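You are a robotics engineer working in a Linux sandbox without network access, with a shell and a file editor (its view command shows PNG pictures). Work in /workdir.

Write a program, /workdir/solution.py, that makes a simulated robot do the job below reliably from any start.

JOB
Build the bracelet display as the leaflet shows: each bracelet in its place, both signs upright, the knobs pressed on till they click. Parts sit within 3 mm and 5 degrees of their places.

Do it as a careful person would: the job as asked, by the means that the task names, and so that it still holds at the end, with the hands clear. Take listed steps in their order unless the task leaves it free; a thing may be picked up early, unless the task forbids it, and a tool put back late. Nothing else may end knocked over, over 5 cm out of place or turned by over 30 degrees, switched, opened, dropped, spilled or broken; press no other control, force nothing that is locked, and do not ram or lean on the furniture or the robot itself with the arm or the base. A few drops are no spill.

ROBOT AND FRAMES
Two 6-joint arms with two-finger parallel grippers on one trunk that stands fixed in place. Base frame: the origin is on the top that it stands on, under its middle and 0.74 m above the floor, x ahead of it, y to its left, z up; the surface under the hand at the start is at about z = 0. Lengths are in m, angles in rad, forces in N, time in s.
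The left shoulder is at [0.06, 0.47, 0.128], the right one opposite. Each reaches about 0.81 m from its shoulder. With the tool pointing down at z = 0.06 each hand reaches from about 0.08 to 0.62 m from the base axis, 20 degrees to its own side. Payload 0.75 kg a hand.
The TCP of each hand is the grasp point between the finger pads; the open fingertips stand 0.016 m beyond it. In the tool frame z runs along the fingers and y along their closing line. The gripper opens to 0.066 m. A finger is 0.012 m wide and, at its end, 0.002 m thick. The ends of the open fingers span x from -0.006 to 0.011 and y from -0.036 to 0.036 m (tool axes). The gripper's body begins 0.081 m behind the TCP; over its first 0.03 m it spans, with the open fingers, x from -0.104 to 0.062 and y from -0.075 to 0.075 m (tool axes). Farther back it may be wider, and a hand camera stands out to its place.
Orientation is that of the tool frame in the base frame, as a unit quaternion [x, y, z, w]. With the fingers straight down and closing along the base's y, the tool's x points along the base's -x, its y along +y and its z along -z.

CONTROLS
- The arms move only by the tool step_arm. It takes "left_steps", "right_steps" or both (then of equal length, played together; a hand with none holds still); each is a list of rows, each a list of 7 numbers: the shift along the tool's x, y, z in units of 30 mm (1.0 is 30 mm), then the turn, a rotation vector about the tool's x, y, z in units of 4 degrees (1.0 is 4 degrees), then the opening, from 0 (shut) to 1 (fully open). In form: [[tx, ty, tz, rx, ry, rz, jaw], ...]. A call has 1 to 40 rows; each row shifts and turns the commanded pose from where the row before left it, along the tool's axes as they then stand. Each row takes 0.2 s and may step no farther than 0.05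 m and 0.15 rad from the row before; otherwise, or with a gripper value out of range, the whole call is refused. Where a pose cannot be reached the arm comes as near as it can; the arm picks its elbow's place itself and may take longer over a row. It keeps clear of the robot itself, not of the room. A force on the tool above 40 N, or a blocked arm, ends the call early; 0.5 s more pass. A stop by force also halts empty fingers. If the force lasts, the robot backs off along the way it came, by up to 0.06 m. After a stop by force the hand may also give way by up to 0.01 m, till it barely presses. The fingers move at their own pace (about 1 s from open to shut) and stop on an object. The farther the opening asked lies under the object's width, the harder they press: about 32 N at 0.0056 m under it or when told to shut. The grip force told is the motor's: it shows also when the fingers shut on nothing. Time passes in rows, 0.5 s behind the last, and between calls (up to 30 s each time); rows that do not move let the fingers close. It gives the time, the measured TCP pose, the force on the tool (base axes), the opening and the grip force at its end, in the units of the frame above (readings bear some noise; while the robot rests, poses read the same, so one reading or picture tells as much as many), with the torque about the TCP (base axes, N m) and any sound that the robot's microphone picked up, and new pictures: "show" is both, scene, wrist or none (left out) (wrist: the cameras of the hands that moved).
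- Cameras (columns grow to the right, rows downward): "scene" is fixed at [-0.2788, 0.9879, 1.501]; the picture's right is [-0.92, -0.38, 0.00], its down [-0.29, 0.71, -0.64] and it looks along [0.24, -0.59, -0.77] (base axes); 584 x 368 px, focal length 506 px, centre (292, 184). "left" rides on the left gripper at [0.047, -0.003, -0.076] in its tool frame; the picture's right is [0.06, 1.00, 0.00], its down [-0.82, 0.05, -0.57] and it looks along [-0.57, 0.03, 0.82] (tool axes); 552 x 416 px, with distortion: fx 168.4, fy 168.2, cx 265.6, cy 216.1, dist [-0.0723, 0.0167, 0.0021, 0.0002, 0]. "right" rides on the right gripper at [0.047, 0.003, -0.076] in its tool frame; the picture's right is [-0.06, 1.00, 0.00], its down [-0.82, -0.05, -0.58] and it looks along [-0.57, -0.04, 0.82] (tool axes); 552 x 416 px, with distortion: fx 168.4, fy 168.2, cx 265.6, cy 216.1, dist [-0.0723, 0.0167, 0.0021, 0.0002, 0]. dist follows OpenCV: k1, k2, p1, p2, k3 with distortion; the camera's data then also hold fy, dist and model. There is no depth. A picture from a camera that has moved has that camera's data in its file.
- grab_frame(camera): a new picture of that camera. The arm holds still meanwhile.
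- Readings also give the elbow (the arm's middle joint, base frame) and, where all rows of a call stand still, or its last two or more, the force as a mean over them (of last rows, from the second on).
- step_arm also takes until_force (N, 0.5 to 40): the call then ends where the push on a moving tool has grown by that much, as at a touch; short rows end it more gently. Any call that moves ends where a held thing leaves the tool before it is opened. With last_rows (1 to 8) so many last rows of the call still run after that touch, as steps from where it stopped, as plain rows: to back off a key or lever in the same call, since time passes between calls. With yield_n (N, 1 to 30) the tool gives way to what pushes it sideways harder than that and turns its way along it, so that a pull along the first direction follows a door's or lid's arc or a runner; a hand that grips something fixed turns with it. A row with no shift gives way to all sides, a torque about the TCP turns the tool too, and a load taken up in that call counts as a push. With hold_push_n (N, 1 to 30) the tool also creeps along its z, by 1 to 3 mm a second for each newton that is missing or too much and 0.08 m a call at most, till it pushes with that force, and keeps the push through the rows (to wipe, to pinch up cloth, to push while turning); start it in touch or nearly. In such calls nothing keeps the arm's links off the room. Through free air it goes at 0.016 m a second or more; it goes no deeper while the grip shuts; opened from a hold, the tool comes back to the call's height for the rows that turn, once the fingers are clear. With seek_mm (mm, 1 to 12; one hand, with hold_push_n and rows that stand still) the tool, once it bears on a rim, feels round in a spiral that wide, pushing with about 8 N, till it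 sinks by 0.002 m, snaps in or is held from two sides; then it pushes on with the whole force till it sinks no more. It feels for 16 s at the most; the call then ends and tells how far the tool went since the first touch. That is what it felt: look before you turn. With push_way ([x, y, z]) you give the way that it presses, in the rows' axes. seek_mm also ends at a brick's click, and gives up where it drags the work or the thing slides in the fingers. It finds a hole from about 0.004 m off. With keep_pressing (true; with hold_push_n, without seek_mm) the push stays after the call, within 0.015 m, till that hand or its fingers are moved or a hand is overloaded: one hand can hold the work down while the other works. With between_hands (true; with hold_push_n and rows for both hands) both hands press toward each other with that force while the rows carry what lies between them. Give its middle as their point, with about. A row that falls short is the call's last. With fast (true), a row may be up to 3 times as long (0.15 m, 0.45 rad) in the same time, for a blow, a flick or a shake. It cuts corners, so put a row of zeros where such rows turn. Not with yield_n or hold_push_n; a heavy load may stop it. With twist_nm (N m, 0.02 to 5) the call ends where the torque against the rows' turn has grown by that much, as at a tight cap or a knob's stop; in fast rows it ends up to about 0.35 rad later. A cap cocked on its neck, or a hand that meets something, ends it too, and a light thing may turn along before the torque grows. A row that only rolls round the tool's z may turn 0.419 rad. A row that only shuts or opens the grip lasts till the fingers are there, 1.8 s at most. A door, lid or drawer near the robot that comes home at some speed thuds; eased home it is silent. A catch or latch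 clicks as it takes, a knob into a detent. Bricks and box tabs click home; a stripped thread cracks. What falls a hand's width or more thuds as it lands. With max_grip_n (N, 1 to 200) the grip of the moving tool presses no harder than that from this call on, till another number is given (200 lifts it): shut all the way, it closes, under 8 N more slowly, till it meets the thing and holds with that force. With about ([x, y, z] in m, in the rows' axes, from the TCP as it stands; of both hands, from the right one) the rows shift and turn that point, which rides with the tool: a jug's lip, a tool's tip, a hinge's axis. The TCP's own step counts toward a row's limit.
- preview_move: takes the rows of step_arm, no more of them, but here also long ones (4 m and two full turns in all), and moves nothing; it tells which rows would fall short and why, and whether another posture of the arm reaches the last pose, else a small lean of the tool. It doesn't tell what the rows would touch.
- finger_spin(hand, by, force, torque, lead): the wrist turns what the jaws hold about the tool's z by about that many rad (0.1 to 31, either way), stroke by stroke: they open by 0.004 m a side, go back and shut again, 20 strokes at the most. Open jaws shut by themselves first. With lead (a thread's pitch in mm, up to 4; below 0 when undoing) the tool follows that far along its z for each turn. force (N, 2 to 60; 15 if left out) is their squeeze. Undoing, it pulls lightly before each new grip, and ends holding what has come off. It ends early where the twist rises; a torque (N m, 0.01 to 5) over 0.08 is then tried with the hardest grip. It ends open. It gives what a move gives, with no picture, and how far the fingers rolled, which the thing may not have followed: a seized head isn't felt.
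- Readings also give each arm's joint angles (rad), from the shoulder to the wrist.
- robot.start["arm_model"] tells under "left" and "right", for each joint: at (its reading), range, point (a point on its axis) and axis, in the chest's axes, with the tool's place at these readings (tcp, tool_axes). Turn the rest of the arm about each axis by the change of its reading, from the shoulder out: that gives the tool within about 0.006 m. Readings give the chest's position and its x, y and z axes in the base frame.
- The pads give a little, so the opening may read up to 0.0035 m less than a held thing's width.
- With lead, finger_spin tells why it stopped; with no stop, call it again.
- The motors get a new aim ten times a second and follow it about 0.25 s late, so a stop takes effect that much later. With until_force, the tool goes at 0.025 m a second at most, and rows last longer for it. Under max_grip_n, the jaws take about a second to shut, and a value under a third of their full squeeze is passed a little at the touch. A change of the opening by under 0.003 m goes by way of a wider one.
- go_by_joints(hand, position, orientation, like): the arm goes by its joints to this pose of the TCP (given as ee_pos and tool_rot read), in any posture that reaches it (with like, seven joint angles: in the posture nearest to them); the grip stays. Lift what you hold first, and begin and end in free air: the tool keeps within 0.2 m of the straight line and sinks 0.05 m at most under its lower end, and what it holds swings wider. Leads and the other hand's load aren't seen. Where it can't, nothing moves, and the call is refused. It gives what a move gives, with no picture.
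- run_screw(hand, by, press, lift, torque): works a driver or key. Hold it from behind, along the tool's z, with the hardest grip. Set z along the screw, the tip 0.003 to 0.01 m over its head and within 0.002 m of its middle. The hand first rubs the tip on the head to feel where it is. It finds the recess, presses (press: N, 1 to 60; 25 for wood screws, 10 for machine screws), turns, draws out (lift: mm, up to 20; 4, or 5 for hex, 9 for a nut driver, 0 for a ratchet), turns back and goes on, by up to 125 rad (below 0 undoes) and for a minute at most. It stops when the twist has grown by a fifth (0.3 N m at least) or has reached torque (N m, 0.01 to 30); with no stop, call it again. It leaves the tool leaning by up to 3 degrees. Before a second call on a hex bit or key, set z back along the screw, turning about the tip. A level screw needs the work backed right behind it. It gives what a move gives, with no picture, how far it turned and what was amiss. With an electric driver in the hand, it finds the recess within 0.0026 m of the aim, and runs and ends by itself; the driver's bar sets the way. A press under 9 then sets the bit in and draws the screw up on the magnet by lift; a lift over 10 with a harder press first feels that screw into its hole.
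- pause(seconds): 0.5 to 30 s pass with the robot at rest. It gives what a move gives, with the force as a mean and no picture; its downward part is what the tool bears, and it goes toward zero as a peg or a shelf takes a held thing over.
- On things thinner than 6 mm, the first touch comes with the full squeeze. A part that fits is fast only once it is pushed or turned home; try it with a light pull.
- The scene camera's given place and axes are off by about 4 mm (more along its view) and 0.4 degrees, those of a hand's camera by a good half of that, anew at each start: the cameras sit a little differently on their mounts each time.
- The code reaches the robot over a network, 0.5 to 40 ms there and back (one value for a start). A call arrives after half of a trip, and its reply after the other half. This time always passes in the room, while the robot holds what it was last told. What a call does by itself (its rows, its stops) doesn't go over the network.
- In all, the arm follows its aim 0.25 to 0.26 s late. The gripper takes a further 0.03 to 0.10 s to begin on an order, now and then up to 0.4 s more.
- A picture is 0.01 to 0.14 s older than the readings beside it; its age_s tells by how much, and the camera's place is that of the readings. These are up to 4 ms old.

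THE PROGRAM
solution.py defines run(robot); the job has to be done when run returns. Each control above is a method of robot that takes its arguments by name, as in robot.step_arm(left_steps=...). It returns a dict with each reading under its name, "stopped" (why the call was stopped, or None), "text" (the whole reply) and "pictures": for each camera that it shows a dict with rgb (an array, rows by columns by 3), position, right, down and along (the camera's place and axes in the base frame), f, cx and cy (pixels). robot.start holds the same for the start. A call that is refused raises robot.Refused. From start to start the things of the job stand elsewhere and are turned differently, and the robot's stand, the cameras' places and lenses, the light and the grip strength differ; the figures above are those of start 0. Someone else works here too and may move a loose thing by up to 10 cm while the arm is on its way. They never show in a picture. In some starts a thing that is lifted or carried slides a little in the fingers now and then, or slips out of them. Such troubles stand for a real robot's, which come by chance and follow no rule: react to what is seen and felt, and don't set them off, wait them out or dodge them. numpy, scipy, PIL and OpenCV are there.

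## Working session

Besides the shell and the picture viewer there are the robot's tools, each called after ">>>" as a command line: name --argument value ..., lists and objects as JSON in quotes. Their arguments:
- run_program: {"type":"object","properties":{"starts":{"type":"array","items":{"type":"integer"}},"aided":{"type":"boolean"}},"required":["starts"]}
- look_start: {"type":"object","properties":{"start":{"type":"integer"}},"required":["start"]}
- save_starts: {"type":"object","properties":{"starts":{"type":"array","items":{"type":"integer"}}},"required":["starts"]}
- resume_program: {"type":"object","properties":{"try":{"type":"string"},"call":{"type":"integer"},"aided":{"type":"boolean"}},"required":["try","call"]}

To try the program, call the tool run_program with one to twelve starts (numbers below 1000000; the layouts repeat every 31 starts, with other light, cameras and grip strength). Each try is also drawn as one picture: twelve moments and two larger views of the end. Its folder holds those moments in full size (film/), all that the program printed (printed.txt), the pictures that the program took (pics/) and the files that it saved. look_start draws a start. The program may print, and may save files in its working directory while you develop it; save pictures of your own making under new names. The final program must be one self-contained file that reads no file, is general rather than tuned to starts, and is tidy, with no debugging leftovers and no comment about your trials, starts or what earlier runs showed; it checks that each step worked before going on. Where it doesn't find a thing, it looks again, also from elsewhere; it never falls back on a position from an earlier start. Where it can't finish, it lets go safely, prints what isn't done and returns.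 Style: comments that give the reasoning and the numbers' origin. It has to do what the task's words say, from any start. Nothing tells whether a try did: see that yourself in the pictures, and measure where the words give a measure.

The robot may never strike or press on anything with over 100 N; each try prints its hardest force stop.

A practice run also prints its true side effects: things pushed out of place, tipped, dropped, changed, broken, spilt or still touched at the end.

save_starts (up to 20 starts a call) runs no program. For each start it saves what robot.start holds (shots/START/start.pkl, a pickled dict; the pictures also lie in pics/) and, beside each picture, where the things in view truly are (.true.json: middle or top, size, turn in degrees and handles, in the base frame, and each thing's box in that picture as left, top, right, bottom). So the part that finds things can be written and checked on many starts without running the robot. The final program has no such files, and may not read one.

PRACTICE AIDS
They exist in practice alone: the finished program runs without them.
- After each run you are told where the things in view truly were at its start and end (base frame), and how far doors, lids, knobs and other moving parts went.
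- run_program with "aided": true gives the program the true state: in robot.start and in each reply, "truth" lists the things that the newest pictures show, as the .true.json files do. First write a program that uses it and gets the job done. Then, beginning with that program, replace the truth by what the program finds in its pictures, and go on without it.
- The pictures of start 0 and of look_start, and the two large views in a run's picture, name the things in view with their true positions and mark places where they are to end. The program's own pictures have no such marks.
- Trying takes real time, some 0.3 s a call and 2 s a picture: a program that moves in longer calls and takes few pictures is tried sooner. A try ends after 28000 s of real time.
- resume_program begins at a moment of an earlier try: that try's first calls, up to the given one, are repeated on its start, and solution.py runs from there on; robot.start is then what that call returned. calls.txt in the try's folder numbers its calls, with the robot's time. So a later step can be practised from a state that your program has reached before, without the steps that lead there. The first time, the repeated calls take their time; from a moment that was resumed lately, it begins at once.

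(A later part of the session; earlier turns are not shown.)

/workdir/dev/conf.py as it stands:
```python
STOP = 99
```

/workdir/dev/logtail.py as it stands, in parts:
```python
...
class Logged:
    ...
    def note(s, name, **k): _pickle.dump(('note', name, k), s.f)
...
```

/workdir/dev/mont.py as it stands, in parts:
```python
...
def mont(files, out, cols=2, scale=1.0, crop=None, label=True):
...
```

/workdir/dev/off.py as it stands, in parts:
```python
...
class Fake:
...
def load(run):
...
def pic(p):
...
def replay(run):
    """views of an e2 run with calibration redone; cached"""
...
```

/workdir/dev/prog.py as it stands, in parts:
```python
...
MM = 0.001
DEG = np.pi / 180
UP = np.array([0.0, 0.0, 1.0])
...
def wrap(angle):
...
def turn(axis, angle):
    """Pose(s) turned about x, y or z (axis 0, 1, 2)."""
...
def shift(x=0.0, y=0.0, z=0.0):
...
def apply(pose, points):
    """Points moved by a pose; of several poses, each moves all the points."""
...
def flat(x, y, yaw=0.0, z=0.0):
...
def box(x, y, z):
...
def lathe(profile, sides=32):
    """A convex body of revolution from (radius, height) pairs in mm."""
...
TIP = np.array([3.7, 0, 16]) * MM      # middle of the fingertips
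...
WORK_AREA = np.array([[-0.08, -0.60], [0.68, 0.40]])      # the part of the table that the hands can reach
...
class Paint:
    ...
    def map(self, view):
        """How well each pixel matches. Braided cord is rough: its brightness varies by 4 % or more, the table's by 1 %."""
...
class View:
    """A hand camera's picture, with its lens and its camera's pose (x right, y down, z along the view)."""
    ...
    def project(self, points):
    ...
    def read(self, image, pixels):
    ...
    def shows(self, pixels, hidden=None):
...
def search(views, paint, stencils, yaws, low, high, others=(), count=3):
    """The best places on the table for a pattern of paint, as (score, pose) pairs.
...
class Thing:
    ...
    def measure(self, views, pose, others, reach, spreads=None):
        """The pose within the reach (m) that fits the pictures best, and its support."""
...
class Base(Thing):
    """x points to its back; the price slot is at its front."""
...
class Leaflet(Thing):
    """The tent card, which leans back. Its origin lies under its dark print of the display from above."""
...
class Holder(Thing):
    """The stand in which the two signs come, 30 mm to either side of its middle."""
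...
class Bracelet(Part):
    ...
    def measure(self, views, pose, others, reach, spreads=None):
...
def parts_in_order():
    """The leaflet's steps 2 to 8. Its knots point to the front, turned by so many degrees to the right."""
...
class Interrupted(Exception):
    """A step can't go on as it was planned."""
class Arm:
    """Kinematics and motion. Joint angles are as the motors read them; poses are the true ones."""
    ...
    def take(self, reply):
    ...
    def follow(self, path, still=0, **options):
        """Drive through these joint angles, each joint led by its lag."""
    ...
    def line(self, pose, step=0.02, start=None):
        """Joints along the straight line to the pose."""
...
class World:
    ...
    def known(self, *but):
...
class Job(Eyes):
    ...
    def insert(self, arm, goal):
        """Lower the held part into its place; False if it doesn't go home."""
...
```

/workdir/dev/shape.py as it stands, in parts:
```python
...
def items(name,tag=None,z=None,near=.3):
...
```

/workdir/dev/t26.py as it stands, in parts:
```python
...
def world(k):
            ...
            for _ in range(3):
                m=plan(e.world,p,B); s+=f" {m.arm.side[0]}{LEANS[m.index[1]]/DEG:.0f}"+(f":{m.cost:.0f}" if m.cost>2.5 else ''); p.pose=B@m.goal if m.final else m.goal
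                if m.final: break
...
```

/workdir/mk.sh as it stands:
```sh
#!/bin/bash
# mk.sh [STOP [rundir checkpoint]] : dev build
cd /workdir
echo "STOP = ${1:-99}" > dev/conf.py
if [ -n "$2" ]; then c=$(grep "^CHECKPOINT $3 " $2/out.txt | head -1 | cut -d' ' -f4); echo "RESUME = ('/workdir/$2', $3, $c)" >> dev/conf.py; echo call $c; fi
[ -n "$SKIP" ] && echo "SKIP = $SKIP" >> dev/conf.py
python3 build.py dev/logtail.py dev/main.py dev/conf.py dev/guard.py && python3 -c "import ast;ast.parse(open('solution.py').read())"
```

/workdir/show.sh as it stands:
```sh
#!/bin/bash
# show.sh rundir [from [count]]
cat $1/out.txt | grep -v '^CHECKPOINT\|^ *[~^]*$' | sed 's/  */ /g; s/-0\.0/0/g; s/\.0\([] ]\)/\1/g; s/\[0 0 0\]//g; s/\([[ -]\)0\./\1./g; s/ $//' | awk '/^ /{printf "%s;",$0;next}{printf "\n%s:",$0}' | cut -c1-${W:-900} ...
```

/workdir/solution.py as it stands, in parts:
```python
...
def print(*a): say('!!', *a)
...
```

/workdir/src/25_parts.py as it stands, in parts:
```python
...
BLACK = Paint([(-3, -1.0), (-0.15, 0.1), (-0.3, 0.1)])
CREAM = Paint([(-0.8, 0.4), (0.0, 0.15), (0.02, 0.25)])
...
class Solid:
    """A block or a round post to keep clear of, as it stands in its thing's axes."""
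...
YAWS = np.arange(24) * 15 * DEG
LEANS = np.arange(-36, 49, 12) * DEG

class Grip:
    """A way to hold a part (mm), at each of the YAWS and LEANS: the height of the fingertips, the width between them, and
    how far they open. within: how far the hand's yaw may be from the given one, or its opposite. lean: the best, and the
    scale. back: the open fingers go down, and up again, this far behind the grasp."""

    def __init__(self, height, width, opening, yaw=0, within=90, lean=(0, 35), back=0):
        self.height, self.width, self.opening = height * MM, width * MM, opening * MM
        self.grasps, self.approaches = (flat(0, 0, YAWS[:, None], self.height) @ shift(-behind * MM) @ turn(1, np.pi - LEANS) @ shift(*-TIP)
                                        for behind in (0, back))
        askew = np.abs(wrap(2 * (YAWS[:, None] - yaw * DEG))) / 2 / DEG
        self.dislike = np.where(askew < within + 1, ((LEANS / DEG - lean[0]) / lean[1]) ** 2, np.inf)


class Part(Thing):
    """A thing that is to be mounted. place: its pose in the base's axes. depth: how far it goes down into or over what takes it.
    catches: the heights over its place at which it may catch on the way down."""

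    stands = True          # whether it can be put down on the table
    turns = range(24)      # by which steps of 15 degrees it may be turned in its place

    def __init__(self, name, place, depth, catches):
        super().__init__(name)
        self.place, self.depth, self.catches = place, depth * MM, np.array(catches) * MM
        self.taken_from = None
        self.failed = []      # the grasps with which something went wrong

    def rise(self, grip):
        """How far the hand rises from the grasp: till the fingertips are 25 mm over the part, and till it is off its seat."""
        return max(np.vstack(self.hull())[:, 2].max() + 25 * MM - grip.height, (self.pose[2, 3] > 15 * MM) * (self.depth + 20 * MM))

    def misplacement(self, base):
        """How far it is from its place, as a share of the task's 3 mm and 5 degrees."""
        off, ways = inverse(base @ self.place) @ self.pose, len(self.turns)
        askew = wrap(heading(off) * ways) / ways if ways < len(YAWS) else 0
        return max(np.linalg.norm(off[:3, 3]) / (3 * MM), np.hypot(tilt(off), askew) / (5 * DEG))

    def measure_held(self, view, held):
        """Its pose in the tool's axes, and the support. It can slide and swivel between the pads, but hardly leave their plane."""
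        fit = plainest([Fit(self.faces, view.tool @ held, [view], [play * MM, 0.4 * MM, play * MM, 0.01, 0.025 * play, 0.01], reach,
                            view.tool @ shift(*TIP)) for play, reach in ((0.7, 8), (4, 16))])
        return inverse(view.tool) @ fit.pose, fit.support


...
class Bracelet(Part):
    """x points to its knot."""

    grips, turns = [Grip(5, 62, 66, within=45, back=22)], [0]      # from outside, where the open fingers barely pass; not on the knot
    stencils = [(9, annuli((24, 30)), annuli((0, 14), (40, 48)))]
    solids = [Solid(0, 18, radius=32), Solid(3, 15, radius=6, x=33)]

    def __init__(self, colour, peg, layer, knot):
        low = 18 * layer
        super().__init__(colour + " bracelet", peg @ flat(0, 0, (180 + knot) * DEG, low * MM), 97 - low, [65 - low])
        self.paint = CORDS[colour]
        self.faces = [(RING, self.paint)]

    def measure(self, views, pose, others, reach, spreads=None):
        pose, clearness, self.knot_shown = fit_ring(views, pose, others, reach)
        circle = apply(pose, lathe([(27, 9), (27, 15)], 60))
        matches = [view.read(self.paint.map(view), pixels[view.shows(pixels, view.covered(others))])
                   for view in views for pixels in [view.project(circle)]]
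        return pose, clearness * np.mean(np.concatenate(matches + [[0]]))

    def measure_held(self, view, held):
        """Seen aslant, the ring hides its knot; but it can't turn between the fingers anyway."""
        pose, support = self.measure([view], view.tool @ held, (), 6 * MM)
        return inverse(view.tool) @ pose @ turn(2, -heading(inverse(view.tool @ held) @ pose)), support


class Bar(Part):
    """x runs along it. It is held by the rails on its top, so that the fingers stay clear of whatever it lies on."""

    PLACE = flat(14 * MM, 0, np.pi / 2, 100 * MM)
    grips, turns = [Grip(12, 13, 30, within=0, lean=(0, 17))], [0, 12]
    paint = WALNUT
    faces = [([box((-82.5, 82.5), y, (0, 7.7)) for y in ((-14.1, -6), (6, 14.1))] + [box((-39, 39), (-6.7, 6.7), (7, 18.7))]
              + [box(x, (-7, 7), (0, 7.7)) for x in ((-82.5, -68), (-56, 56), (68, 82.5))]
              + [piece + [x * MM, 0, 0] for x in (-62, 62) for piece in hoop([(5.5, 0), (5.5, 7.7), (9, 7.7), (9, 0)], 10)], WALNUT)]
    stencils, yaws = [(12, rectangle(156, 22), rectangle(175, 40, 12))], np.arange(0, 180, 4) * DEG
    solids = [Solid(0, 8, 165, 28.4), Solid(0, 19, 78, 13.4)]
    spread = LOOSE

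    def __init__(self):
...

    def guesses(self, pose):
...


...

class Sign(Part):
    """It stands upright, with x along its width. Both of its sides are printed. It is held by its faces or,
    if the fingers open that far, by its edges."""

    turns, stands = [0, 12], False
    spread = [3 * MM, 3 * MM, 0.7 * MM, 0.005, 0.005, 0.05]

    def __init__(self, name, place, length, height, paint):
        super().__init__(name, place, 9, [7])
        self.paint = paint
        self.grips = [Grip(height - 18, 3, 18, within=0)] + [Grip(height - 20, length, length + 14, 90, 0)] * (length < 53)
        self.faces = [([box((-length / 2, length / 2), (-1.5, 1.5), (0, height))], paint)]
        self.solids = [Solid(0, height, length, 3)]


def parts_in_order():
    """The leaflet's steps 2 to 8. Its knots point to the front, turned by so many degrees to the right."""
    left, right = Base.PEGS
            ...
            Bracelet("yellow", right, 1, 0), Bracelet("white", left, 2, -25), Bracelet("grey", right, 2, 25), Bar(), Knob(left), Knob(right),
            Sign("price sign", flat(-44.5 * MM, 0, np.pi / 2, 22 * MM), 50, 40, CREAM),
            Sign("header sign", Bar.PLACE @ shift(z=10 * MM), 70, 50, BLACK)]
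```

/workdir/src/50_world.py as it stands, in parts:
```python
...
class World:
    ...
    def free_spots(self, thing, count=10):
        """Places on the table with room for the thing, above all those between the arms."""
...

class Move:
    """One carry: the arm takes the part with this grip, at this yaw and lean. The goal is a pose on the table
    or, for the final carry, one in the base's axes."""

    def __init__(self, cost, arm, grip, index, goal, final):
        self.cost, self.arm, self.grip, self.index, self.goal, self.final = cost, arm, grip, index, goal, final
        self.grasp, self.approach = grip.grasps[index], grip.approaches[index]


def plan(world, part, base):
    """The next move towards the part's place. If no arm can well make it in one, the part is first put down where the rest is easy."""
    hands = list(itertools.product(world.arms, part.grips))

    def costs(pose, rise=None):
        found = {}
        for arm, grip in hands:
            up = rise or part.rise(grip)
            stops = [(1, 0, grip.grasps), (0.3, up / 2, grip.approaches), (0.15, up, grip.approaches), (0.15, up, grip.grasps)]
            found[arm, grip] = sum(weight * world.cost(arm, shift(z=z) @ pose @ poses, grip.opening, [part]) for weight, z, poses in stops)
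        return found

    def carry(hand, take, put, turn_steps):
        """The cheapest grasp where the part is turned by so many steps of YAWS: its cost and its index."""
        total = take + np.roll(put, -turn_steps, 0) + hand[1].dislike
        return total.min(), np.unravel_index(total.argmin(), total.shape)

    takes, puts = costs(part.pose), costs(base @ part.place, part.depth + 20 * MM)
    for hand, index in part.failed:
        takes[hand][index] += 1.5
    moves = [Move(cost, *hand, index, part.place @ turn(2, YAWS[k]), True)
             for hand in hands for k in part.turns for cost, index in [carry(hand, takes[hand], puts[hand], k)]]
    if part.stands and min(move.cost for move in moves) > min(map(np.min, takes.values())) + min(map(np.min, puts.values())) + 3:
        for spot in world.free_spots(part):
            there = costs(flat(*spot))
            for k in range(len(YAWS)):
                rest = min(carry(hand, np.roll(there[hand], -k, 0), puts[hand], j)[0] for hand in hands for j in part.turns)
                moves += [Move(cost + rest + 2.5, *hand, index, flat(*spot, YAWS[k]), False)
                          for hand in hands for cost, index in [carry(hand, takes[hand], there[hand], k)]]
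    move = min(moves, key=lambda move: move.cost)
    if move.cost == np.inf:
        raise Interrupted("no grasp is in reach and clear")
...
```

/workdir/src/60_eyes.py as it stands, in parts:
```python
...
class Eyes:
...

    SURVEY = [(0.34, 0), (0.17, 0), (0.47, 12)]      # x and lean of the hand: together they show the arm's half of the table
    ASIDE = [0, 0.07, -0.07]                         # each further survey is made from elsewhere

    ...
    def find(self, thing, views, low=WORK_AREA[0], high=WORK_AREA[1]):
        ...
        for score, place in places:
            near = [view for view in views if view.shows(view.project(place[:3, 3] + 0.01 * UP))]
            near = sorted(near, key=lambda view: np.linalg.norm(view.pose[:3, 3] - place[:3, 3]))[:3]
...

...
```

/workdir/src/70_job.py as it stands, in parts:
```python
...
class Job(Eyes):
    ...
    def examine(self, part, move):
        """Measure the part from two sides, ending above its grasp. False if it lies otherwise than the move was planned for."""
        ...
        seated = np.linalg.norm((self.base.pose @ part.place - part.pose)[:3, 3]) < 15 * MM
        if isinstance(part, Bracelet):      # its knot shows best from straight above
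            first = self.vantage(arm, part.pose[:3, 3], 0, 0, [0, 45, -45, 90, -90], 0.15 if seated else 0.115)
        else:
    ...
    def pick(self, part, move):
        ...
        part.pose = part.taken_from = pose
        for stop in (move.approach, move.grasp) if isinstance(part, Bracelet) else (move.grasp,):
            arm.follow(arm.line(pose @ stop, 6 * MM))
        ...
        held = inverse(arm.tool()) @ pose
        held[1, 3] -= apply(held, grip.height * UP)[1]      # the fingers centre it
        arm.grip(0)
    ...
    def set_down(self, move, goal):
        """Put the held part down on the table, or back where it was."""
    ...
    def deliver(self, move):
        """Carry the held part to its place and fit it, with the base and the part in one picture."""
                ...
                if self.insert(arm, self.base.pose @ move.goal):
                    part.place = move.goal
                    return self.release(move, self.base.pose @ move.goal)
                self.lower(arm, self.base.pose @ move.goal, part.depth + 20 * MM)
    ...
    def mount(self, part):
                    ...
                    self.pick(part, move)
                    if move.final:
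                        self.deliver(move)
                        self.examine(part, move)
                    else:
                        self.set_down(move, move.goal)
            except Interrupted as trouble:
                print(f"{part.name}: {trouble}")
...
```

```bash
cd /workdir && cat > dev/ed.py <<'E'
def sub(path, a, b):
    path='/workdir/src/'+path if not path.startswith('/') else path
    s=open(path).read(); assert s.count(a)==1,(path,s.count(a),a); open(path,'w').write(s.replace(a,b))
def cut(path, a, b, new):
    """replace from the start of a up to the start of b (None: the end)"""
    path='/workdir/src/'+path if not path.startswith('/') else path
    s=open(path).read(); i=s.index(a); j=len(s) if b is None else s.index(b,i); open(path,'w').write(s[:i]+new+s[j:])
E
cd dev && python3 - <<'E'
from ed import *
p='25_parts.py'
cut(p,'class Grip:','class Part(Thing)','''class Grip:
    """A way to hold a part (mm), at each of the YAWS and LEANS: the height of the fingertips, the width between them, and
    how far they open. within: how far the hand's yaw may be from the given one, or its opposite. lean: the best, and the
    scale. aside: off the part's middle, along the closing line. back: the open fingers go down and up this far behind."""

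    def __init__(self, height, width, opening, yaw=0, within=90, lean=(0, 35), aside=0, back=0):
        self.height, self.width, self.opening, self.back = height * MM, width * MM, opening * MM, back * MM
        self.grasps, self.approaches = (flat(0, 0, YAWS[:, None], self.height) @ shift(-behind, aside * MM)
                                        @ turn(1, np.pi - LEANS) @ shift(*-TIP) for behind in (0, self.back))
        askew = np.abs(wrap(2 * (YAWS[:, None] - yaw * DEG))) / 2 / DEG
        self.dislike = np.where(askew < within + 1, ((LEANS / DEG - lean[0]) / lean[1]) ** 2, np.inf)


''')
sub(p,'''    stands = True          # whether it can be put down on the table
    turns = range(24)      # by which steps of 15 degrees it may be turned in its place
''','''    turns = range(24)      # by which steps of 15 degrees it may be turned in its place
    slots = None           # if it can't stand on the table: where on the base it may be set down on its way
''')
sub(p,'''    grips, turns = [Grip(5, 62, 66, within=45, back=22)], [0]      # from outside, where the open fingers barely pass; not on the knot
''','''    # From outside, where the open fingers barely pass, and not on the knot; or, to get it out of a corner, by its cord.
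    grips = [Grip(5, 62, 66, within=45, back=22)] + [Grip(5, 8, 26, within=60, aside=aside) for aside in (27, -27)]
    turns = [0]
''')
sub(p,'''    PLACE = flat(14 * MM, 0, np.pi / 2, 100 * MM)
''','''    PLACE, SLOT = (flat(14 * MM, 0, np.pi / 2, z * MM) for z in (100, 110))
''')
cut(p,'class Sign(Part)','def parts_in','''class Sign(Part):
    """It stands upright, with x along its width. Both of its sides are printed. It is held by its edges, if the fingers
    open that far, or by its faces."""

    turns = [0, 12]
    spread = [3 * MM, 3 * MM, 0.7 * MM, 0.005, 0.005, 0.05]

    def __init__(self, name, place, length, height, paint, slots):
        super().__init__(name, place, 9, [7])
        self.paint, self.slots = paint, slots
        self.grips = [Grip(height - 20, length, length + 12, 90, 0)] * (length < 53) + [Grip(height - 18, 3, 18, within=0)]
        self.faces = [([box((-length / 2, length / 2), (-1.5, 1.5), (0, height))], paint)]
        self.solids = [Solid(0, height, length, 3)]


''')
sub(p,'''50, 40, CREAM),
            Sign("header sign", Bar.PLACE @ shift(z=10 * MM), 70, 50, BLACK)]''','''50, 40, CREAM, [Bar.SLOT]),
            Sign("header sign", Bar.SLOT, 70, 50, BLACK, [])]''')
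p='50_world.py'
cut(p,'class Move:',None,'''class Move:
    """One carry: the arm takes the part with this grip, at this yaw and lean, to the goal. That is a pose on the table or,
    if the part is to be fitted into something, one in the base's axes."""

    def __init__(self, cost, hand, index, goal, fitted, final):
        self.cost, (self.arm, self.grip), self.index, self.goal, self.fitted, self.final = cost, hand, index, goal, fitted, final
        self.grasp, self.approach = self.grip.grasps[index], self.grip.approaches[index]


def plan(world, part, base):
    """The next move towards the part's place. Its first grip is the best; the others are for awkward cases."""
    move = cheapest_move(world, part, base, part.grips[:1])
    if move.cost > 6 and len(part.grips) > 1:
        move = cheapest_move(world, part, base, part.grips)
    if move.cost == np.inf:
        raise Interrupted(f"no grasp of the {part.name} is in reach and clear")
    return move


def cheapest_move(world, part, base, grips):
    """If no arm can well take the part to its place in one carry, it is first set down where the rest is easy."""
    hands = list(itertools.product(world.arms, grips))

    def costs(pose, rise=None):
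        found = {}
        for arm, grip in hands:
            up = rise or part.rise(grip)
            stops = [(1, 0, grip.grasps), (0.3, up / 2, grip.approaches), (0.15, up, grip.approaches), (0.15, up, grip.grasps)]
            found[arm, grip] = sum(weight * world.cost(arm, shift(z=z) @ pose @ poses, grip.opening, [part]) for weight, z, poses in stops)
        return found

    def carry(hand, take, put, turn_steps):
        """The cheapest grasp where the part is turned by so many steps of YAWS: its cost and its index."""
        total = take + np.roll(put, -turn_steps, 0) + hand[1].dislike
        return total.min(), np.unravel_index(total.argmin(), total.shape)

    takes, puts = costs(part.pose), costs(base @ part.place, part.depth + 20 * MM)
    for hand, index in part.failed:
        if hand in takes:
            takes[hand][index] += 1.5
    moves = [Move(cost, hand, index, part.place @ turn(2, YAWS[k]), True, True)
             for hand in hands for k in part.turns for cost, index in [carry(hand, takes[hand], puts[hand], k)]]
    if min(move.cost for move in moves) > min(map(np.min, takes.values())) + min(map(np.min, puts.values())) + 3:
        fitted = part.slots is not None
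        for stop in part.slots if fitted else [flat(*spot) for spot in world.free_spots(part)]:
            there = costs(base @ stop if fitted else stop)
            for k in part.turns if fitted else range(len(YAWS)):
                rest = min(carry(hand, np.roll(there[hand], -k, 0), puts[hand], j)[0] for hand in hands for j in part.turns)
                moves += [Move(cost + rest + 2.5, hand, index, stop @ turn(2, YAWS[k]), fitted, False)
                          for hand in hands for cost, index in [carry(hand, takes[hand], there[hand], k)]]
    return min(moves, key=lambda move: move.cost)
''')
p='70_job.py'
sub(p,"(move.approach, move.grasp) if isinstance(part, Bracelet) else (move.grasp,):","(move.approach, move.grasp) if grip.back else (move.grasp,):")
sub(p,"apply(held, grip.height * UP)[1]","apply(held @ move.grasp, TIP)[1]")
sub(p,'''        if isinstance(part, Bracelet):
            arm.follow(arm.line(shift(z=5 * MM) @ back''','''        if move.grip.back:
            arm.follow(arm.line(shift(z=5 * MM) @ back''')
sub(p,'''                    part.place = move.goal
''','')
sub(p,'''                    if move.final:
                        self.deliver(move)
                        self.examine(part, move)
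                    else:
                        self.set_down(move, move.goal)
''','''                    if move.fitted:
                        self.deliver(move)
                    else:
                        self.set_down(move, move.goal)
                    if move.final:
                        self.examine(part, move)
''')
sub('/workdir/dev/t26.py','p.pose=B@m.goal if m.final else m.goal','p.pose=B@m.goal if m.fitted else m.goal')
sub('/workdir/dev/t26.py','{m.arm.side[0]}{LEANS','{m.arm.side[0]}{chr(39)*p.grips.index(m.grip)}{LEANS')
E
cd .. && python3 build.py && cd dev && python3 t26.py 0 6 9 10 12 27 28 30
```

```text
 0|di l24|di r24|pu r24|te l0:4 r24|pi r12|ye l12:3 r0|wh l24|gr r0|to r0|br l-24|br r-12|pr r'-24:3 r-12|he r-12
 6|di l36|di r24|pu r36|te l-36:4|pi r24|ye l36|wh l24|gr r0|to r12|br l-24|br r0|pr r'36:9 l-36|he r12
 9|di r24|di r24|pu r24|te r24|pi r12|ye r24|wh l24|gr r'-36:4 r0|to r0|br l-24|br l36|pr r-12|he r-12
10|di r24|di l36|pu r-36:4|te r24|pi r12|ye l36|wh l24|gr r24|to r0|br l-24|br l36|pr r-12|he r-12
12|di r24|di r36|pu r'-36:5 r24|te r24|pi r12|ye r24|wh l12:3 r12|gr r0|to r0|br r-24|br r-12|pr r-12|he r0
27|di r24|di l24|pu r24|te l24|pi r0|ye l24|wh l24|gr r24|to r0|br r-12|br l-12|pr r-36:7 r0|he r-12
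28|di l36|di r24|pu r24|te r24|pi r0|ye r24|wh r12|gr r0|to r0|br r-24|br r0|pr r'-24:3 r-12|he r-12
30|di l24|di r24|pu r-36:6 r36|te r24|pi r12|ye l48:3|wh l24|gr r12|to r0|br l-24|br r-12|pr r-12|he r-12
```

```bash
cd /workdir && ./mk.sh
```

```text
(no output)
```

>>> run_program --starts '[0]' --aided true

```text
start 0: the program crashed; ended at 74 s after 37 calls; force stops 0; side effects: none; picture: runs/019_start0/film.png
truly, at the start (base frame, m): display base middle [0.36, -0.08, 0.022], turned -90.0 degrees; display roll middle [0.28, 0.149, 0.049], turned 65.0 degrees; display roll middle [0.48, -0.207, 0.049], turned -15.0 degrees; purple bracelet middle [0.018, -0.137, 0.009], turned -16.0 degrees; teal bracelet middle [0.471, 0.236, 0.009], turned -14.0 degrees; pink bracelet middle [0.482, -0.449, 0.009], turned 26.0 degrees; yellow bracelet middle [0.455, 0.115, 0.009], turned -117.0 degrees; white bracelet middle [0.174, 0.138, 0.009], turned -90.0 degrees; grey bracelet middle [0.36, -0.272, 0.009], turned 23.0 degrees; top bar middle [0.2, -0.119, 0.019], turned 149.0 degrees; header sign middle [0.211, -0.382, 0.035], turned -115.0 degrees; price sign middle [0.156, -0.357, 0.03], turned -115.0 degrees; brass knob middle [0.354, 0.223, 0.011], turned -119.0 degrees; brass knob middle [0.237, 0.022, 0.011], turned 61.0 degrees; bar rest middle [0.193, -0.1, 0.006], turned -78.0 degrees; hand crank middle [0.404, 0.32, 0.031], turned -180.0 degrees
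truly, at the end (base frame, m): display base middle [0.36, -0.08, 0.022], turned -90.0 degrees; display roll middle [0.48, -0.207, 0.049], turned -15.0 degrees; purple bracelet middle [0.018, -0.137, 0.009], turned -16.0 degrees; teal bracelet middle [0.471, 0.236, 0.009], turned -14.0 degrees; pink bracelet middle [0.482, -0.449, 0.009], turned 26.0 degrees; yellow bracelet middle [0.455, 0.115, 0.009], turned -117.0 degrees; white bracelet middle [0.174, 0.138, 0.009], turned -90.0 degrees; grey bracelet middle [0.36, -0.272, 0.009], turned 23.0 degrees; top bar middle [0.2, -0.119, 0.019], turned 149.0 degrees; header sign middle [0.211, -0.382, 0.035], turned -115.0 degrees; price sign middle [0.156, -0.357, 0.03], turned -115.0 degrees; brass knob middle [0.354, 0.223, 0.011], turned -119.0 degrees; brass knob middle [0.237, 0.022, 0.011], turned 61.0 degrees; bar rest middle [0.193, -0.1, 0.006], turned -78.0 degrees; sign holder middle [0.183, -0.37, 0.01], turned -115.0 degrees; leaflet middle [0.617, -0.034, 0.133], turned -90.0 degrees
Traceback (most recent call last):
  File "solution.py", line 1686, in _
    try: old(rb)
         ~~~^^^^
  File "solution.py", line 1550, in run
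    job.begin()
    ~~~~~~~~~^^
  File "solution.py", line 1619, in <lambda>
    new = lambda *a, **k: f(old, *a, **k)
                          ~^^^^^^^^^^^^^^
  File "solution.py", line 1659, in _
    _st['job'] = job; old(job)
                      ~~~^^^^^
  File "solution.py", line 1326, in begin
    self.find(thing, views)
    ~~~~~~~~~^^^^^^^^^^^^^^
  File "solution.py", line 1619, in <lambda>
    new = lambda *a, **k: f(old, *a, **k)
                          ~^^^^^^^^^^^^^^
  File "solution.py", line 1654, in _
    if _st.get('begun') or not r: say('!! find', thing.name, r and _v(thing.pose[:3, 3] * 1e3) + _truth(thing, thing.pose))
                                  ~~~^^^^^^^^^^^^^^^^^^^^^^^^^^^^^^^^^^^^^^^^^^^^^^^^^^^^^^^^^^^^^^^^^^^^^^^^^^^^^^^^^^^^^^
  File "solution.py", line 1582, in say
    def say(*a): print(*a, file=_out)
                 ~~~~~^^^^^^^^^^^^^^^
TypeError: print() got an unexpected keyword argument 'file'

During handling of the above exception, another exception occurred:

Traceback (most recent call last):
  File "solution.py", line 1709, in run
    try: _run(robot)
         ~~~~^^^^^^^
  File "solution.py", line 1619, in <lambda>
    new = lambda *a, **k: f(old, *a, **k)
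                          ~^^^^^^^^^^^^^^
  File "solution.py", line 1688, in _
    r = rb.grab_frame(camera='scene'); say('END t', rb.t, 'cpu %.0f' % _time.process_time())
                                       ~~~^^^^^^^^^^^^^^^^^^^^^^^^^^^^^^^^^^^^^^^^^^^^^^^^^^
  File "solution.py", line 1582, in say
    def say(*a): print(*a, file=_out)
                 ~~~~~^^^^^^^^^^^^^^^
TypeError: print() got an unexpected keyword argument 'file'

During handling of the above exception, another exception occurred:

Traceback (most recent call last):
  File "solution.py", line 1711, in run
    say(traceback.format_exc()); _print('EXC', repr(e)[:100])
    ~~~^^^^^^^^^^^^^^^^^^^^^^^^
  File "solution.py", line 1582, in say
    def say(*a): print(*a, file=_out)
                 ~~~~~^^^^^^^^^^^^^^^
TypeError: print() got an unexpected keyword argument 'file'
```

```bash
cd /workdir && sed -i "s/^def say(\*a): print(\*a, file=_out)/def say(*a): _out.write(' '.join(map(str, a)) + '\\\\n')/" dev/logtail.py && tail -3 dev/logtail.py && cat > dev/replay.py <<'E'
# python3 dev/replay.py rundir : runs the current solution.py against the logged replies, in tmp/replay
import sys,os,pickle,runpy,cv2,shutil
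run=os.path.abspath(sys.argv[1]); f=open(run+'/log.pkl','rb')
class End(BaseException): pass
class R:
    class Refused(Exception): pass
    def __init__(s): s.start=s.next('start')
    def next(s,name):
        while True:
            try: e=pickle.load(f)
            except EOFError: raise End()
            if e[0]=='note': continue
            if e[0]=='refused': raise s.Refused(e[2])
            if e[0]!=name: print('diverged',e[0],name); raise End()
            r=e[2]; r['pictures']={c:dict(p,rgb=cv2.imdecode(p['rgb'],1)) for c,p in r['pictures'].items()}; return r
    def __getattr__(s,n): return lambda **k: s.next(n)
shutil.rmtree('/workdir/tmp/replay',True); os.makedirs('/workdir/tmp/replay'); os.chdir('/workdir/tmp/replay')
try: runpy.run_path('/workdir/solution.py')['run'](R())
except End: pass
E
./mk.sh && python3 dev/replay.py runs/019_start0; ./show.sh tmp/replay
```

```text
_out = open('out.txt', 'w', buffering=1)
def say(*a): _out.write(' '.join(map(str, a)) + '\n')
np.set_printoptions(linewidth=200, suppress=True, precision=1)
diverged grab_frame step_arm

!! find purple bracelet False:
begin [6, 6] 1:
display c36 l g0 y270 l24 $0.1:
```

```bash
cd /workdir && cat >> dev/off.py <<'E'
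def ck(run,n=0):
    import prog
    u=pickle.Unpickler(open('%s/ck%02d.pkl'%(run,n),'rb')); u.persistent_load=lambda k:getattr(prog,k); return u.load()
def allviews(run,job):
    """every hand picture of the run, with the job's calibration"""
    V=[]
    for e in load(run):
        if e[0] in('note','refused'): continue
        r=e[2]
        if 'right_joint angles' in r and e[0]!='grab_frame':
            for a in job.arms: a.take(r)
        for a in job.arms:
            if a.side in r['pictures']: V.append(View(pic(r['pictures'][a.side]),a)); V[-1].truth=r.get('truth')
    return V
E
cat > dev/t28.py <<'E'
from off import *
j=ck('tmp/replay'); V=allviews('runs/019_start0',j); p=j.parts[2]
print(search(V[2:5],p.paint,p.stencils,p.yaws,*WORK_AREA,j.world.known(p)))
for v in V[2:5]:
    px=v.project(np.array([.018,-.137,.009])); print(px)
for sc,pl in search(V[2:5],p.paint,p.stencils,p.yaws,*WORK_AREA,j.world.known(p)): print(p.measure(V[3:4],pl,j.world.known(p),.012)[1])
mont([v.rgb[...,::-1] for v in V[2:5]],'tmp/a.png',3,.9)
E
python3 dev/t28.py
```

```text
[(0.6559483408927917, array([[ 1.  ,  0.  ,  0.  ,  0.01],
       [ 0.  ,  1.  ,  0.  , -0.14],
       [ 0.  ,  0.  ,  1.  ,  0.  ],
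       [ 0.  ,  0.  ,  0.  ,  1.  ]])), (0.19876402616500854, array([[ 1.  ,  0.  ,  0.  ,  0.04],
       [ 0.  ,  1.  ,  0.  , -0.17],
       [ 0.  ,  0.  ,  1.  ,  0.  ],
       [ 0.  ,  0.  ,  0.  ,  1.  ]])), (0.1522894650697708, array([[ 1.  ,  0.  ,  0.  ,  0.06],
       [ 0.  ,  1.  ,  0.  , -0.12],
       [ 0.  ,  0.  ,  1.  ,  0.  ],
       [ 0.  ,  0.  ,  0.  ,  1.  ]]))]
[ 517.19 -595.89]
[388.86   4.71]
[ 499.12 -601.17]
0.9340804092194124
0.020251907661649485
0.021302716300876795
```

View /workdir/tmp/a.png

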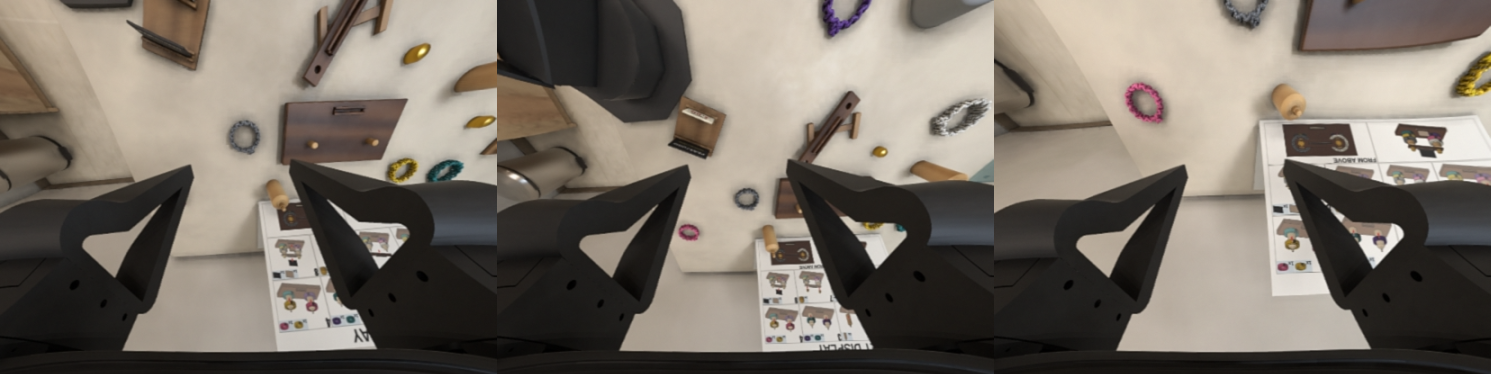

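```bash
cd /workdir/dev && python3 - <<'E'
from ed import *
p='60_eyes.py'
sub(p,"(0.17, 0), (0.47, 12)]      #","(0.16, -12), (0.47, 12)]    #")
sub(p,"if view.shows(view.project(place[:3, 3] + 0.01 * UP))]","if view.shows(view.project(apply(place, lathe([(15, 10)], 6)))).any()]")
E
cd .. && ./mk.sh
```

```text
(no output)
```

>>> run_program --starts '[0]' --aided true

```text
start 0: the program ran to its end; ended at 659 s after 498 calls; force stops 0; side effects: none; picture: runs/020_start0/film.png
truly, at the start (base frame, m): display base middle [0.36, -0.08, 0.022], turned -90.0 degrees; display roll middle [0.28, 0.149, 0.049], turned 65.0 degrees; display roll middle [0.48, -0.207, 0.049], turned -15.0 degrees; purple bracelet middle [0.018, -0.137, 0.009], turned -16.0 degrees; teal bracelet middle [0.471, 0.236, 0.009], turned -14.0 degrees; pink bracelet middle [0.482, -0.449, 0.009], turned 26.0 degrees; yellow bracelet middle [0.455, 0.115, 0.009], turned -117.0 degrees; white bracelet middle [0.174, 0.138, 0.009], turned -90.0 degrees; grey bracelet middle [0.36, -0.272, 0.009], turned 23.0 degrees; top bar middle [0.2, -0.119, 0.019], turned 149.0 degrees; header sign middle [0.211, -0.382, 0.035], turned -115.0 degrees; price sign middle [0.156, -0.357, 0.03], turned -115.0 degrees; brass knob middle [0.354, 0.223, 0.011], turned -119.0 degrees; brass knob middle [0.237, 0.022, 0.011], turned 61.0 degrees; bar rest middle [0.193, -0.1, 0.006], turned -78.0 degrees; hand crank middle [0.404, 0.32, 0.031], turned -180.0 degrees
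truly, at the end (base frame, m): display base middle [0.359, -0.079, 0.022], turned -90.0 degrees; display roll middle [0.373, -0.017, 0.071], turned 103.0 degrees; display roll middle [0.373, -0.141, 0.071], turned -27.0 degrees; purple bracelet middle [0.371, -0.014, 0.031], turned -155.0 degrees; teal bracelet middle [0.37, -0.138, 0.031], turned 157.0 degrees; pink bracelet middle [0.37, -0.015, 0.049], turned -180.0 degrees; yellow bracelet middle [0.455, 0.115, 0.009], turned -117.0 degrees; white bracelet middle [0.174, 0.138, 0.009], turned -90.0 degrees; grey bracelet middle [0.36, -0.272, 0.009], turned 23.0 degrees; top bar middle [0.2, -0.119, 0.019], turned 149.0 degrees; header sign middle [0.211, -0.382, 0.035], turned -115.0 degrees; price sign middle [0.156, -0.357, 0.03], turned -115.0 degrees; brass knob middle [0.237, 0.022, 0.011], turned 61.0 degrees; cover plate middle [0.26, 0.397, 0.013], turned -90.0 degrees; cord hook middle [0.39, 0.475, 0.029], turned -90.0 degrees; cord hook middle [0.39, 0.425, 0.029], turned -90.0 degrees
```

```bash
cd /workdir; W=1000 ./show.sh runs/020_start0 1 40
```

```text
begin [6, 6] 1:
display c36 l g0 y270 l24 $0.1: look#1 .77 [-.1 1.9 .5][.1 .2 15.2] T[.4 -1.1 .3];
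display c41 l g0 y255 l24 $0.1: look#2 .87 [0 -.1 -.4][.1 0 -3] T[.4 -.9 .7]; last#3 .90 [.5 -.5 .5][.2 0 -.1] T[0 -.3 .2]; held#4 .80 w34.9 [-.5 .1 -1][-.1 1.1 -.1] T[.7 .3 .3]; held#5 .84 w34.9 [.6 -.2 -.8][.1 .5 0] T[.1 1 -1.5]t1; base#6 .97 [.2 -.2 .7][.1 0 .1]; catch22 n1 [.2 .7 14.8]; insert True n5 [.2 -.9 1.5]; base#7 .93 [-.4 -.3 .2][.1 0 -.1]; look#8 .92 [-.4 -.6 1.1][.1 -.1 -.3] T[.2 .3 -.6];
display c68 r g0 y0 l24 $0: look#9 .93 [-.2 0 .6][0 0 4.5] T[.5 -2.2 -.8]; last#10 .87 [.3 -.5 -.1][.1 0 0] T[.2 -1.6 -.7]; held#11 .89 w34.3 [.5 0 -1.2][-.1 1 0] T[.2 -2.5 -1.3]; held#12 .80 w34.3 [.3 -.3 -.2][.2 .9 -.1] T[-.6 -1 -1.4]t1; base#13 1.00 [.2 .7 .7][0 0 .1]; catch22 n1 [-1.1 -.3 14.5]; insert True n4 [.6 -.3 1.9]; base#14 .96 [.3 .3 .7]; look#15 .96 [.4 0 1][-.1 -.1 -.1] T[0 .3 -.5];
purple c99 r g0 y165 l36 $1.7: look#16 .92 [1.6 -3.3 0][0 0 -.6] T[-2.9 2.2 0]y-1 k47; last#17 .83 [1.7 -1.3 0][0 0 1.3] T[-4.6 3.4 0]y-2 k2; held#18 .80 w60.6 [1.2 0 -.9] T[-3.5 3.3 .6]y-0t1; held#19 .79 w60.6 [.4 .1 -.3] T[2.7 -.3 -1.6]y-1t1; base#20 1.00 [1 .4 .8][-.1 0 0]; catch65 n1 [-.4 .5 58.2]; insert True n10 [-.8 -.6 2.1]; base#21 1.00 [-.7 .6 .9][0 0 .1]; look#22 .95 [2 .9 0][0 0 1] T[1.4 1.2 0]y-1 k46;
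purple c133 r g0 y165 l36 $2.4: base#23 1.00 [-.1 0 .7]; look#24 .95 [-.1 .2 0] T[1.4 1.1 0]y-1 k49; held#25 .82 w61.1 [-1.1 .2 .8] T[-.4 .6 .8]y4; held#26 .79 w61.1 [0 -.2 0] T[-.9 .6 -.3]y4; base#27 1.00 [1.1 -.6 .9][-.1 0 -.2]; catch65 n1 [-.5 -.2 56.3]; insert True n7 [-.5 -.3 .3]; base#28 1.00 [-1 .3 .7][0 0 .2]; look#29 .96 [-1.2 .3 0][0 0 4.7] T[1.1 1.8 0]y-1 k46;
purple c164 r g0 y165 l36 $2.3: base#30 1.00 [0 .1 .7][0 0 -.1]; look#31 .92 [-.3 -.2 0][0 0 .1] T[1.5 2.1 0]y-1 k50; held#32 .82 w60.6 [-2.7 .1 1.9] T[-1.1 .7 .8]y-1; held#33 .82 w60.6 [-.2 .1 .1] T[-1.3 .5 .2]y-1; base#34 1.00 [.9 0 .8][-.1 0 -.1]; catch65 n1 [.8 -1.6 58.6]; insert True n4 [-.2 .5 0]; base#35 1.00 [-.7 .3 .8][0 0 .1]; look#36 .94 [-1.8 -1.3 0][0 0 .3] T[1.1 2.1 0]y-1 k51;
teal c189 l g0 y225 l0 $4.2 relay[140 20]: look#37 .93 [.6 -1.4 0][0 0 2.6] T[-.1 4.3 0]y0 k79; last#38 .89 [0 .8 0][0 0 -.5] T[-.1 3.5 0]y1 k58; held#39 .85 w60.7 [0 .3 0] T[.6 3.9 -.6]y0; held#40 .92 w60.5 [1.1 0 0] T[.7 -.5 -1.1]y0t2;
teal c214 r g0 y315 l24 $1.7: look#41 .94 [2.4 -3.5 0][0 0 -2.4] T[-1.2 2.9 0]y3 k40; last#42 .86 [.2 -1.3 0][0 0 6.4] T[-1.4 4.6 0]y-4 k0; held#43 .76 w60.9 [-.3 0 .1] T[-.2 2.9 .4]y2; held#44 .74 w60.9 [.3 0 -.1] T[1.9 .5 .1]y3; base#45 .81 [-.9 .1 1][-.1 .1 -.5]; catch65 n1 [1.4 1.3 58.6]; insert True n15 [0 -.3 .7]; base#46 .91 [.5 -.6 .7][-.1 -.1 .3]; look#47 .93 [.5 -.3 0][0 0 1.5] T[.5 1.3 0]y1 k60;
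pink c257 r g0 y135 l-12 $1: look#48 .95 [-.2 2.3 0][0 0 1.1] T[-.4 -2.9 0]y-1 k83; last#49 .91 [-.3 .1 0][0 0 .5] T[-.1 -3 0]y-1 k72; held#50 .86 w60.6 [-.4 -.1 -.1] T[-.3 -2.2 0]y0; held#51 .89 w60.6 [1.5 -.1 .3] T[2.3 -2.5 -6.9]y1t2; base#52 .94 [-.2 1.7 .6][-.1 0 0]; catch47 n1 [1.1 0 42.2]; settle [-.4 1 2.3]; insert False n16 [.4 -1 6.2]; held#53 .88 w60.6 [.4 .1 .1] T[1.8 -.8 -6.6]y0t1; base#54 .93 [0 0 .7][-.1 0 0]; catch47 n1 [2.4 -.9 42.6]; settle [.1 .2 2.2]; insert False n17 [-.1 -.2 6.2]; held#55 .89 w60.6 [-.1 -.1 0] T[1.3 -.9 -6.6]y1t1; base#56 .94 [.9 -.4 .7][-.1 0 -.1]; settle [.4 .5 -4.1]; catch47 n1 [-.1 .8 41]; settle [1.5 .6 6.2]; insert False n19 [-1.4 -1.5 9.8]; held#57 .73 w60.6 [1.7 -.3 .4] T[3.8 -2.7 -10.4]y1t1; base#58 .95 [-1.2 .7 .7][-.1 0 .3]; catch47 n1 [-.5 1.5 39.4]; settle [1.8 .2 5.8]; insert False n18 [-1.8 -.4 9.9];
!! pink bracelet: it doesn't go into its place:
!! and then: stopped in row 14 (right hand): the held thing left the tool; the commanded pose is now the measured one:
!! find pink bracelet [453.1 -113.6 0] T[-.7 1.4 0]y-0:
pink c361 r g0 y150 l0 $5.2 relay[100 -180]: look#59 .94 [.2 .1 0][0 0 -.5] T[-.9 1.3 0]y0 k65; last#60 .86 [.7 -.6 0][0 0 -.2] T[-1.5 1.9 0]y0 k58; settle [3.6 1 18.6]; settle [-2.2 -.6 -1.8];
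!! pink bracelet: the grip is not as wide as the part:
!! find pink bracelet [470.8 -96.2 0] T[1.3 1.3 0]y-0:
pink c398 r g0 y165 l12 $2.4: look#61 .93 [.4 -.1 0][0 0 -.6] T[.9 1.4 0]y0 k54; last#62 .88 [.1 .6 0][0 0 -1] T[.8 .8 0]y1 k36; held#63 .78 w60.7 [-1.6 -.6 .3] T[-.3 .7 .8]y0; held#64 .81 w60.7 [-.1 .2 0] T[-.5 1 .7]y1; base#65 1.00 [.3 -.4 1.4][-.2 .1 -.1]; catch47 n2 [2.7 -1.9 43.1]; insert True n12 [-.4 -.4 .4]; base#66 1.00 [-1 -.2 .5][0 0 .1]; look#67 .00  T[-.6 1.8 0]y0 k0;
!! pink bracelet: it isn't where it was:
!! find pink bracelet False:
!! find pink bracelet False:
!! find pink bracelet False:
!! find pink bracelet False:
!! find pink bracelet False:
!! find pink bracelet False:
!! find pink bracelet False:
!! Giving up: the pink bracelet is not to be found.:
!! Not done: pink bracelet, yellow bracelet, white bracelet, grey bracelet, top bar, brass knob, brass knob, price sign, header sign:
END t None cpu 58:
VERDICT disp .0/0/-0/0 disp .0/0/0/0 purp 4.3/0/0/0 teal 1.8/0/2/0 pink 2.0/0/0/0 yell 271.8/-40/63/0 whit 254.1/-58/115/0 grey 133.1/-58/178/0 top 177.6/-100/59/8 bras 141.5/-110/0/0 bras 212.3/-110/0/0 pric 320.0/-12/-25/0 head 343.6/-100/-25/0:
```

```bash
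cd /workdir && cat >> dev/off.py <<'E'
def cases(run):
    """{k: (note, views)} of a run with the wrapping harness"""
    log=load(run); rb=Fake(log[0][2]); arms={s:Arm(rb,s) for s in('right','left')}; raw=[]; out={}
    for e in log:
        if e[0]=='refused': continue
        if e[0]=='note':
            n=e[2]; A=arms[n['side']]; A.offsets,A.mount=n['offsets'],n['mount']; V=[]
            for p,j,o,t in raw[-n['n']:]:
                A.joints,A.opening=j,o; V.append(View(pic(p),A)); V[-1].truth=t['things'] if isinstance(t,dict) else t
            out[n['k']]=(n,V); continue
        r=e[2]
        if e[0]!='grab_frame': last=r
        for s,A in arms.items():
            if s in r['pictures']: A.take(last); raw.append((r['pictures'][s],A.joints,A.opening,r.get('truth')))
    return out
def things(note):
    T=[Base('base'),Leaflet('leaflet'),Holder('sign holder')]+parts_in_order()
    for t,(p,m) in zip(T,note['things']): t.pose,t.mounted=p,m
    return T
E
python3 - <<'E'
import sys; sys.path.insert(0,'/workdir/dev')
from off import *
ims=[]
for k in (18,19,50,51,57,67):
    im=cv2.imread(glob.glob('/workdir/runs/020_start0/o%03d*'%k)[0]); ims.append(im[40:640,230:870] if k!=67 else im[:600,230:870])
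mont(ims,'/workdir/tmp/a.png',3,.7)
E
```

```text
(no output)
```

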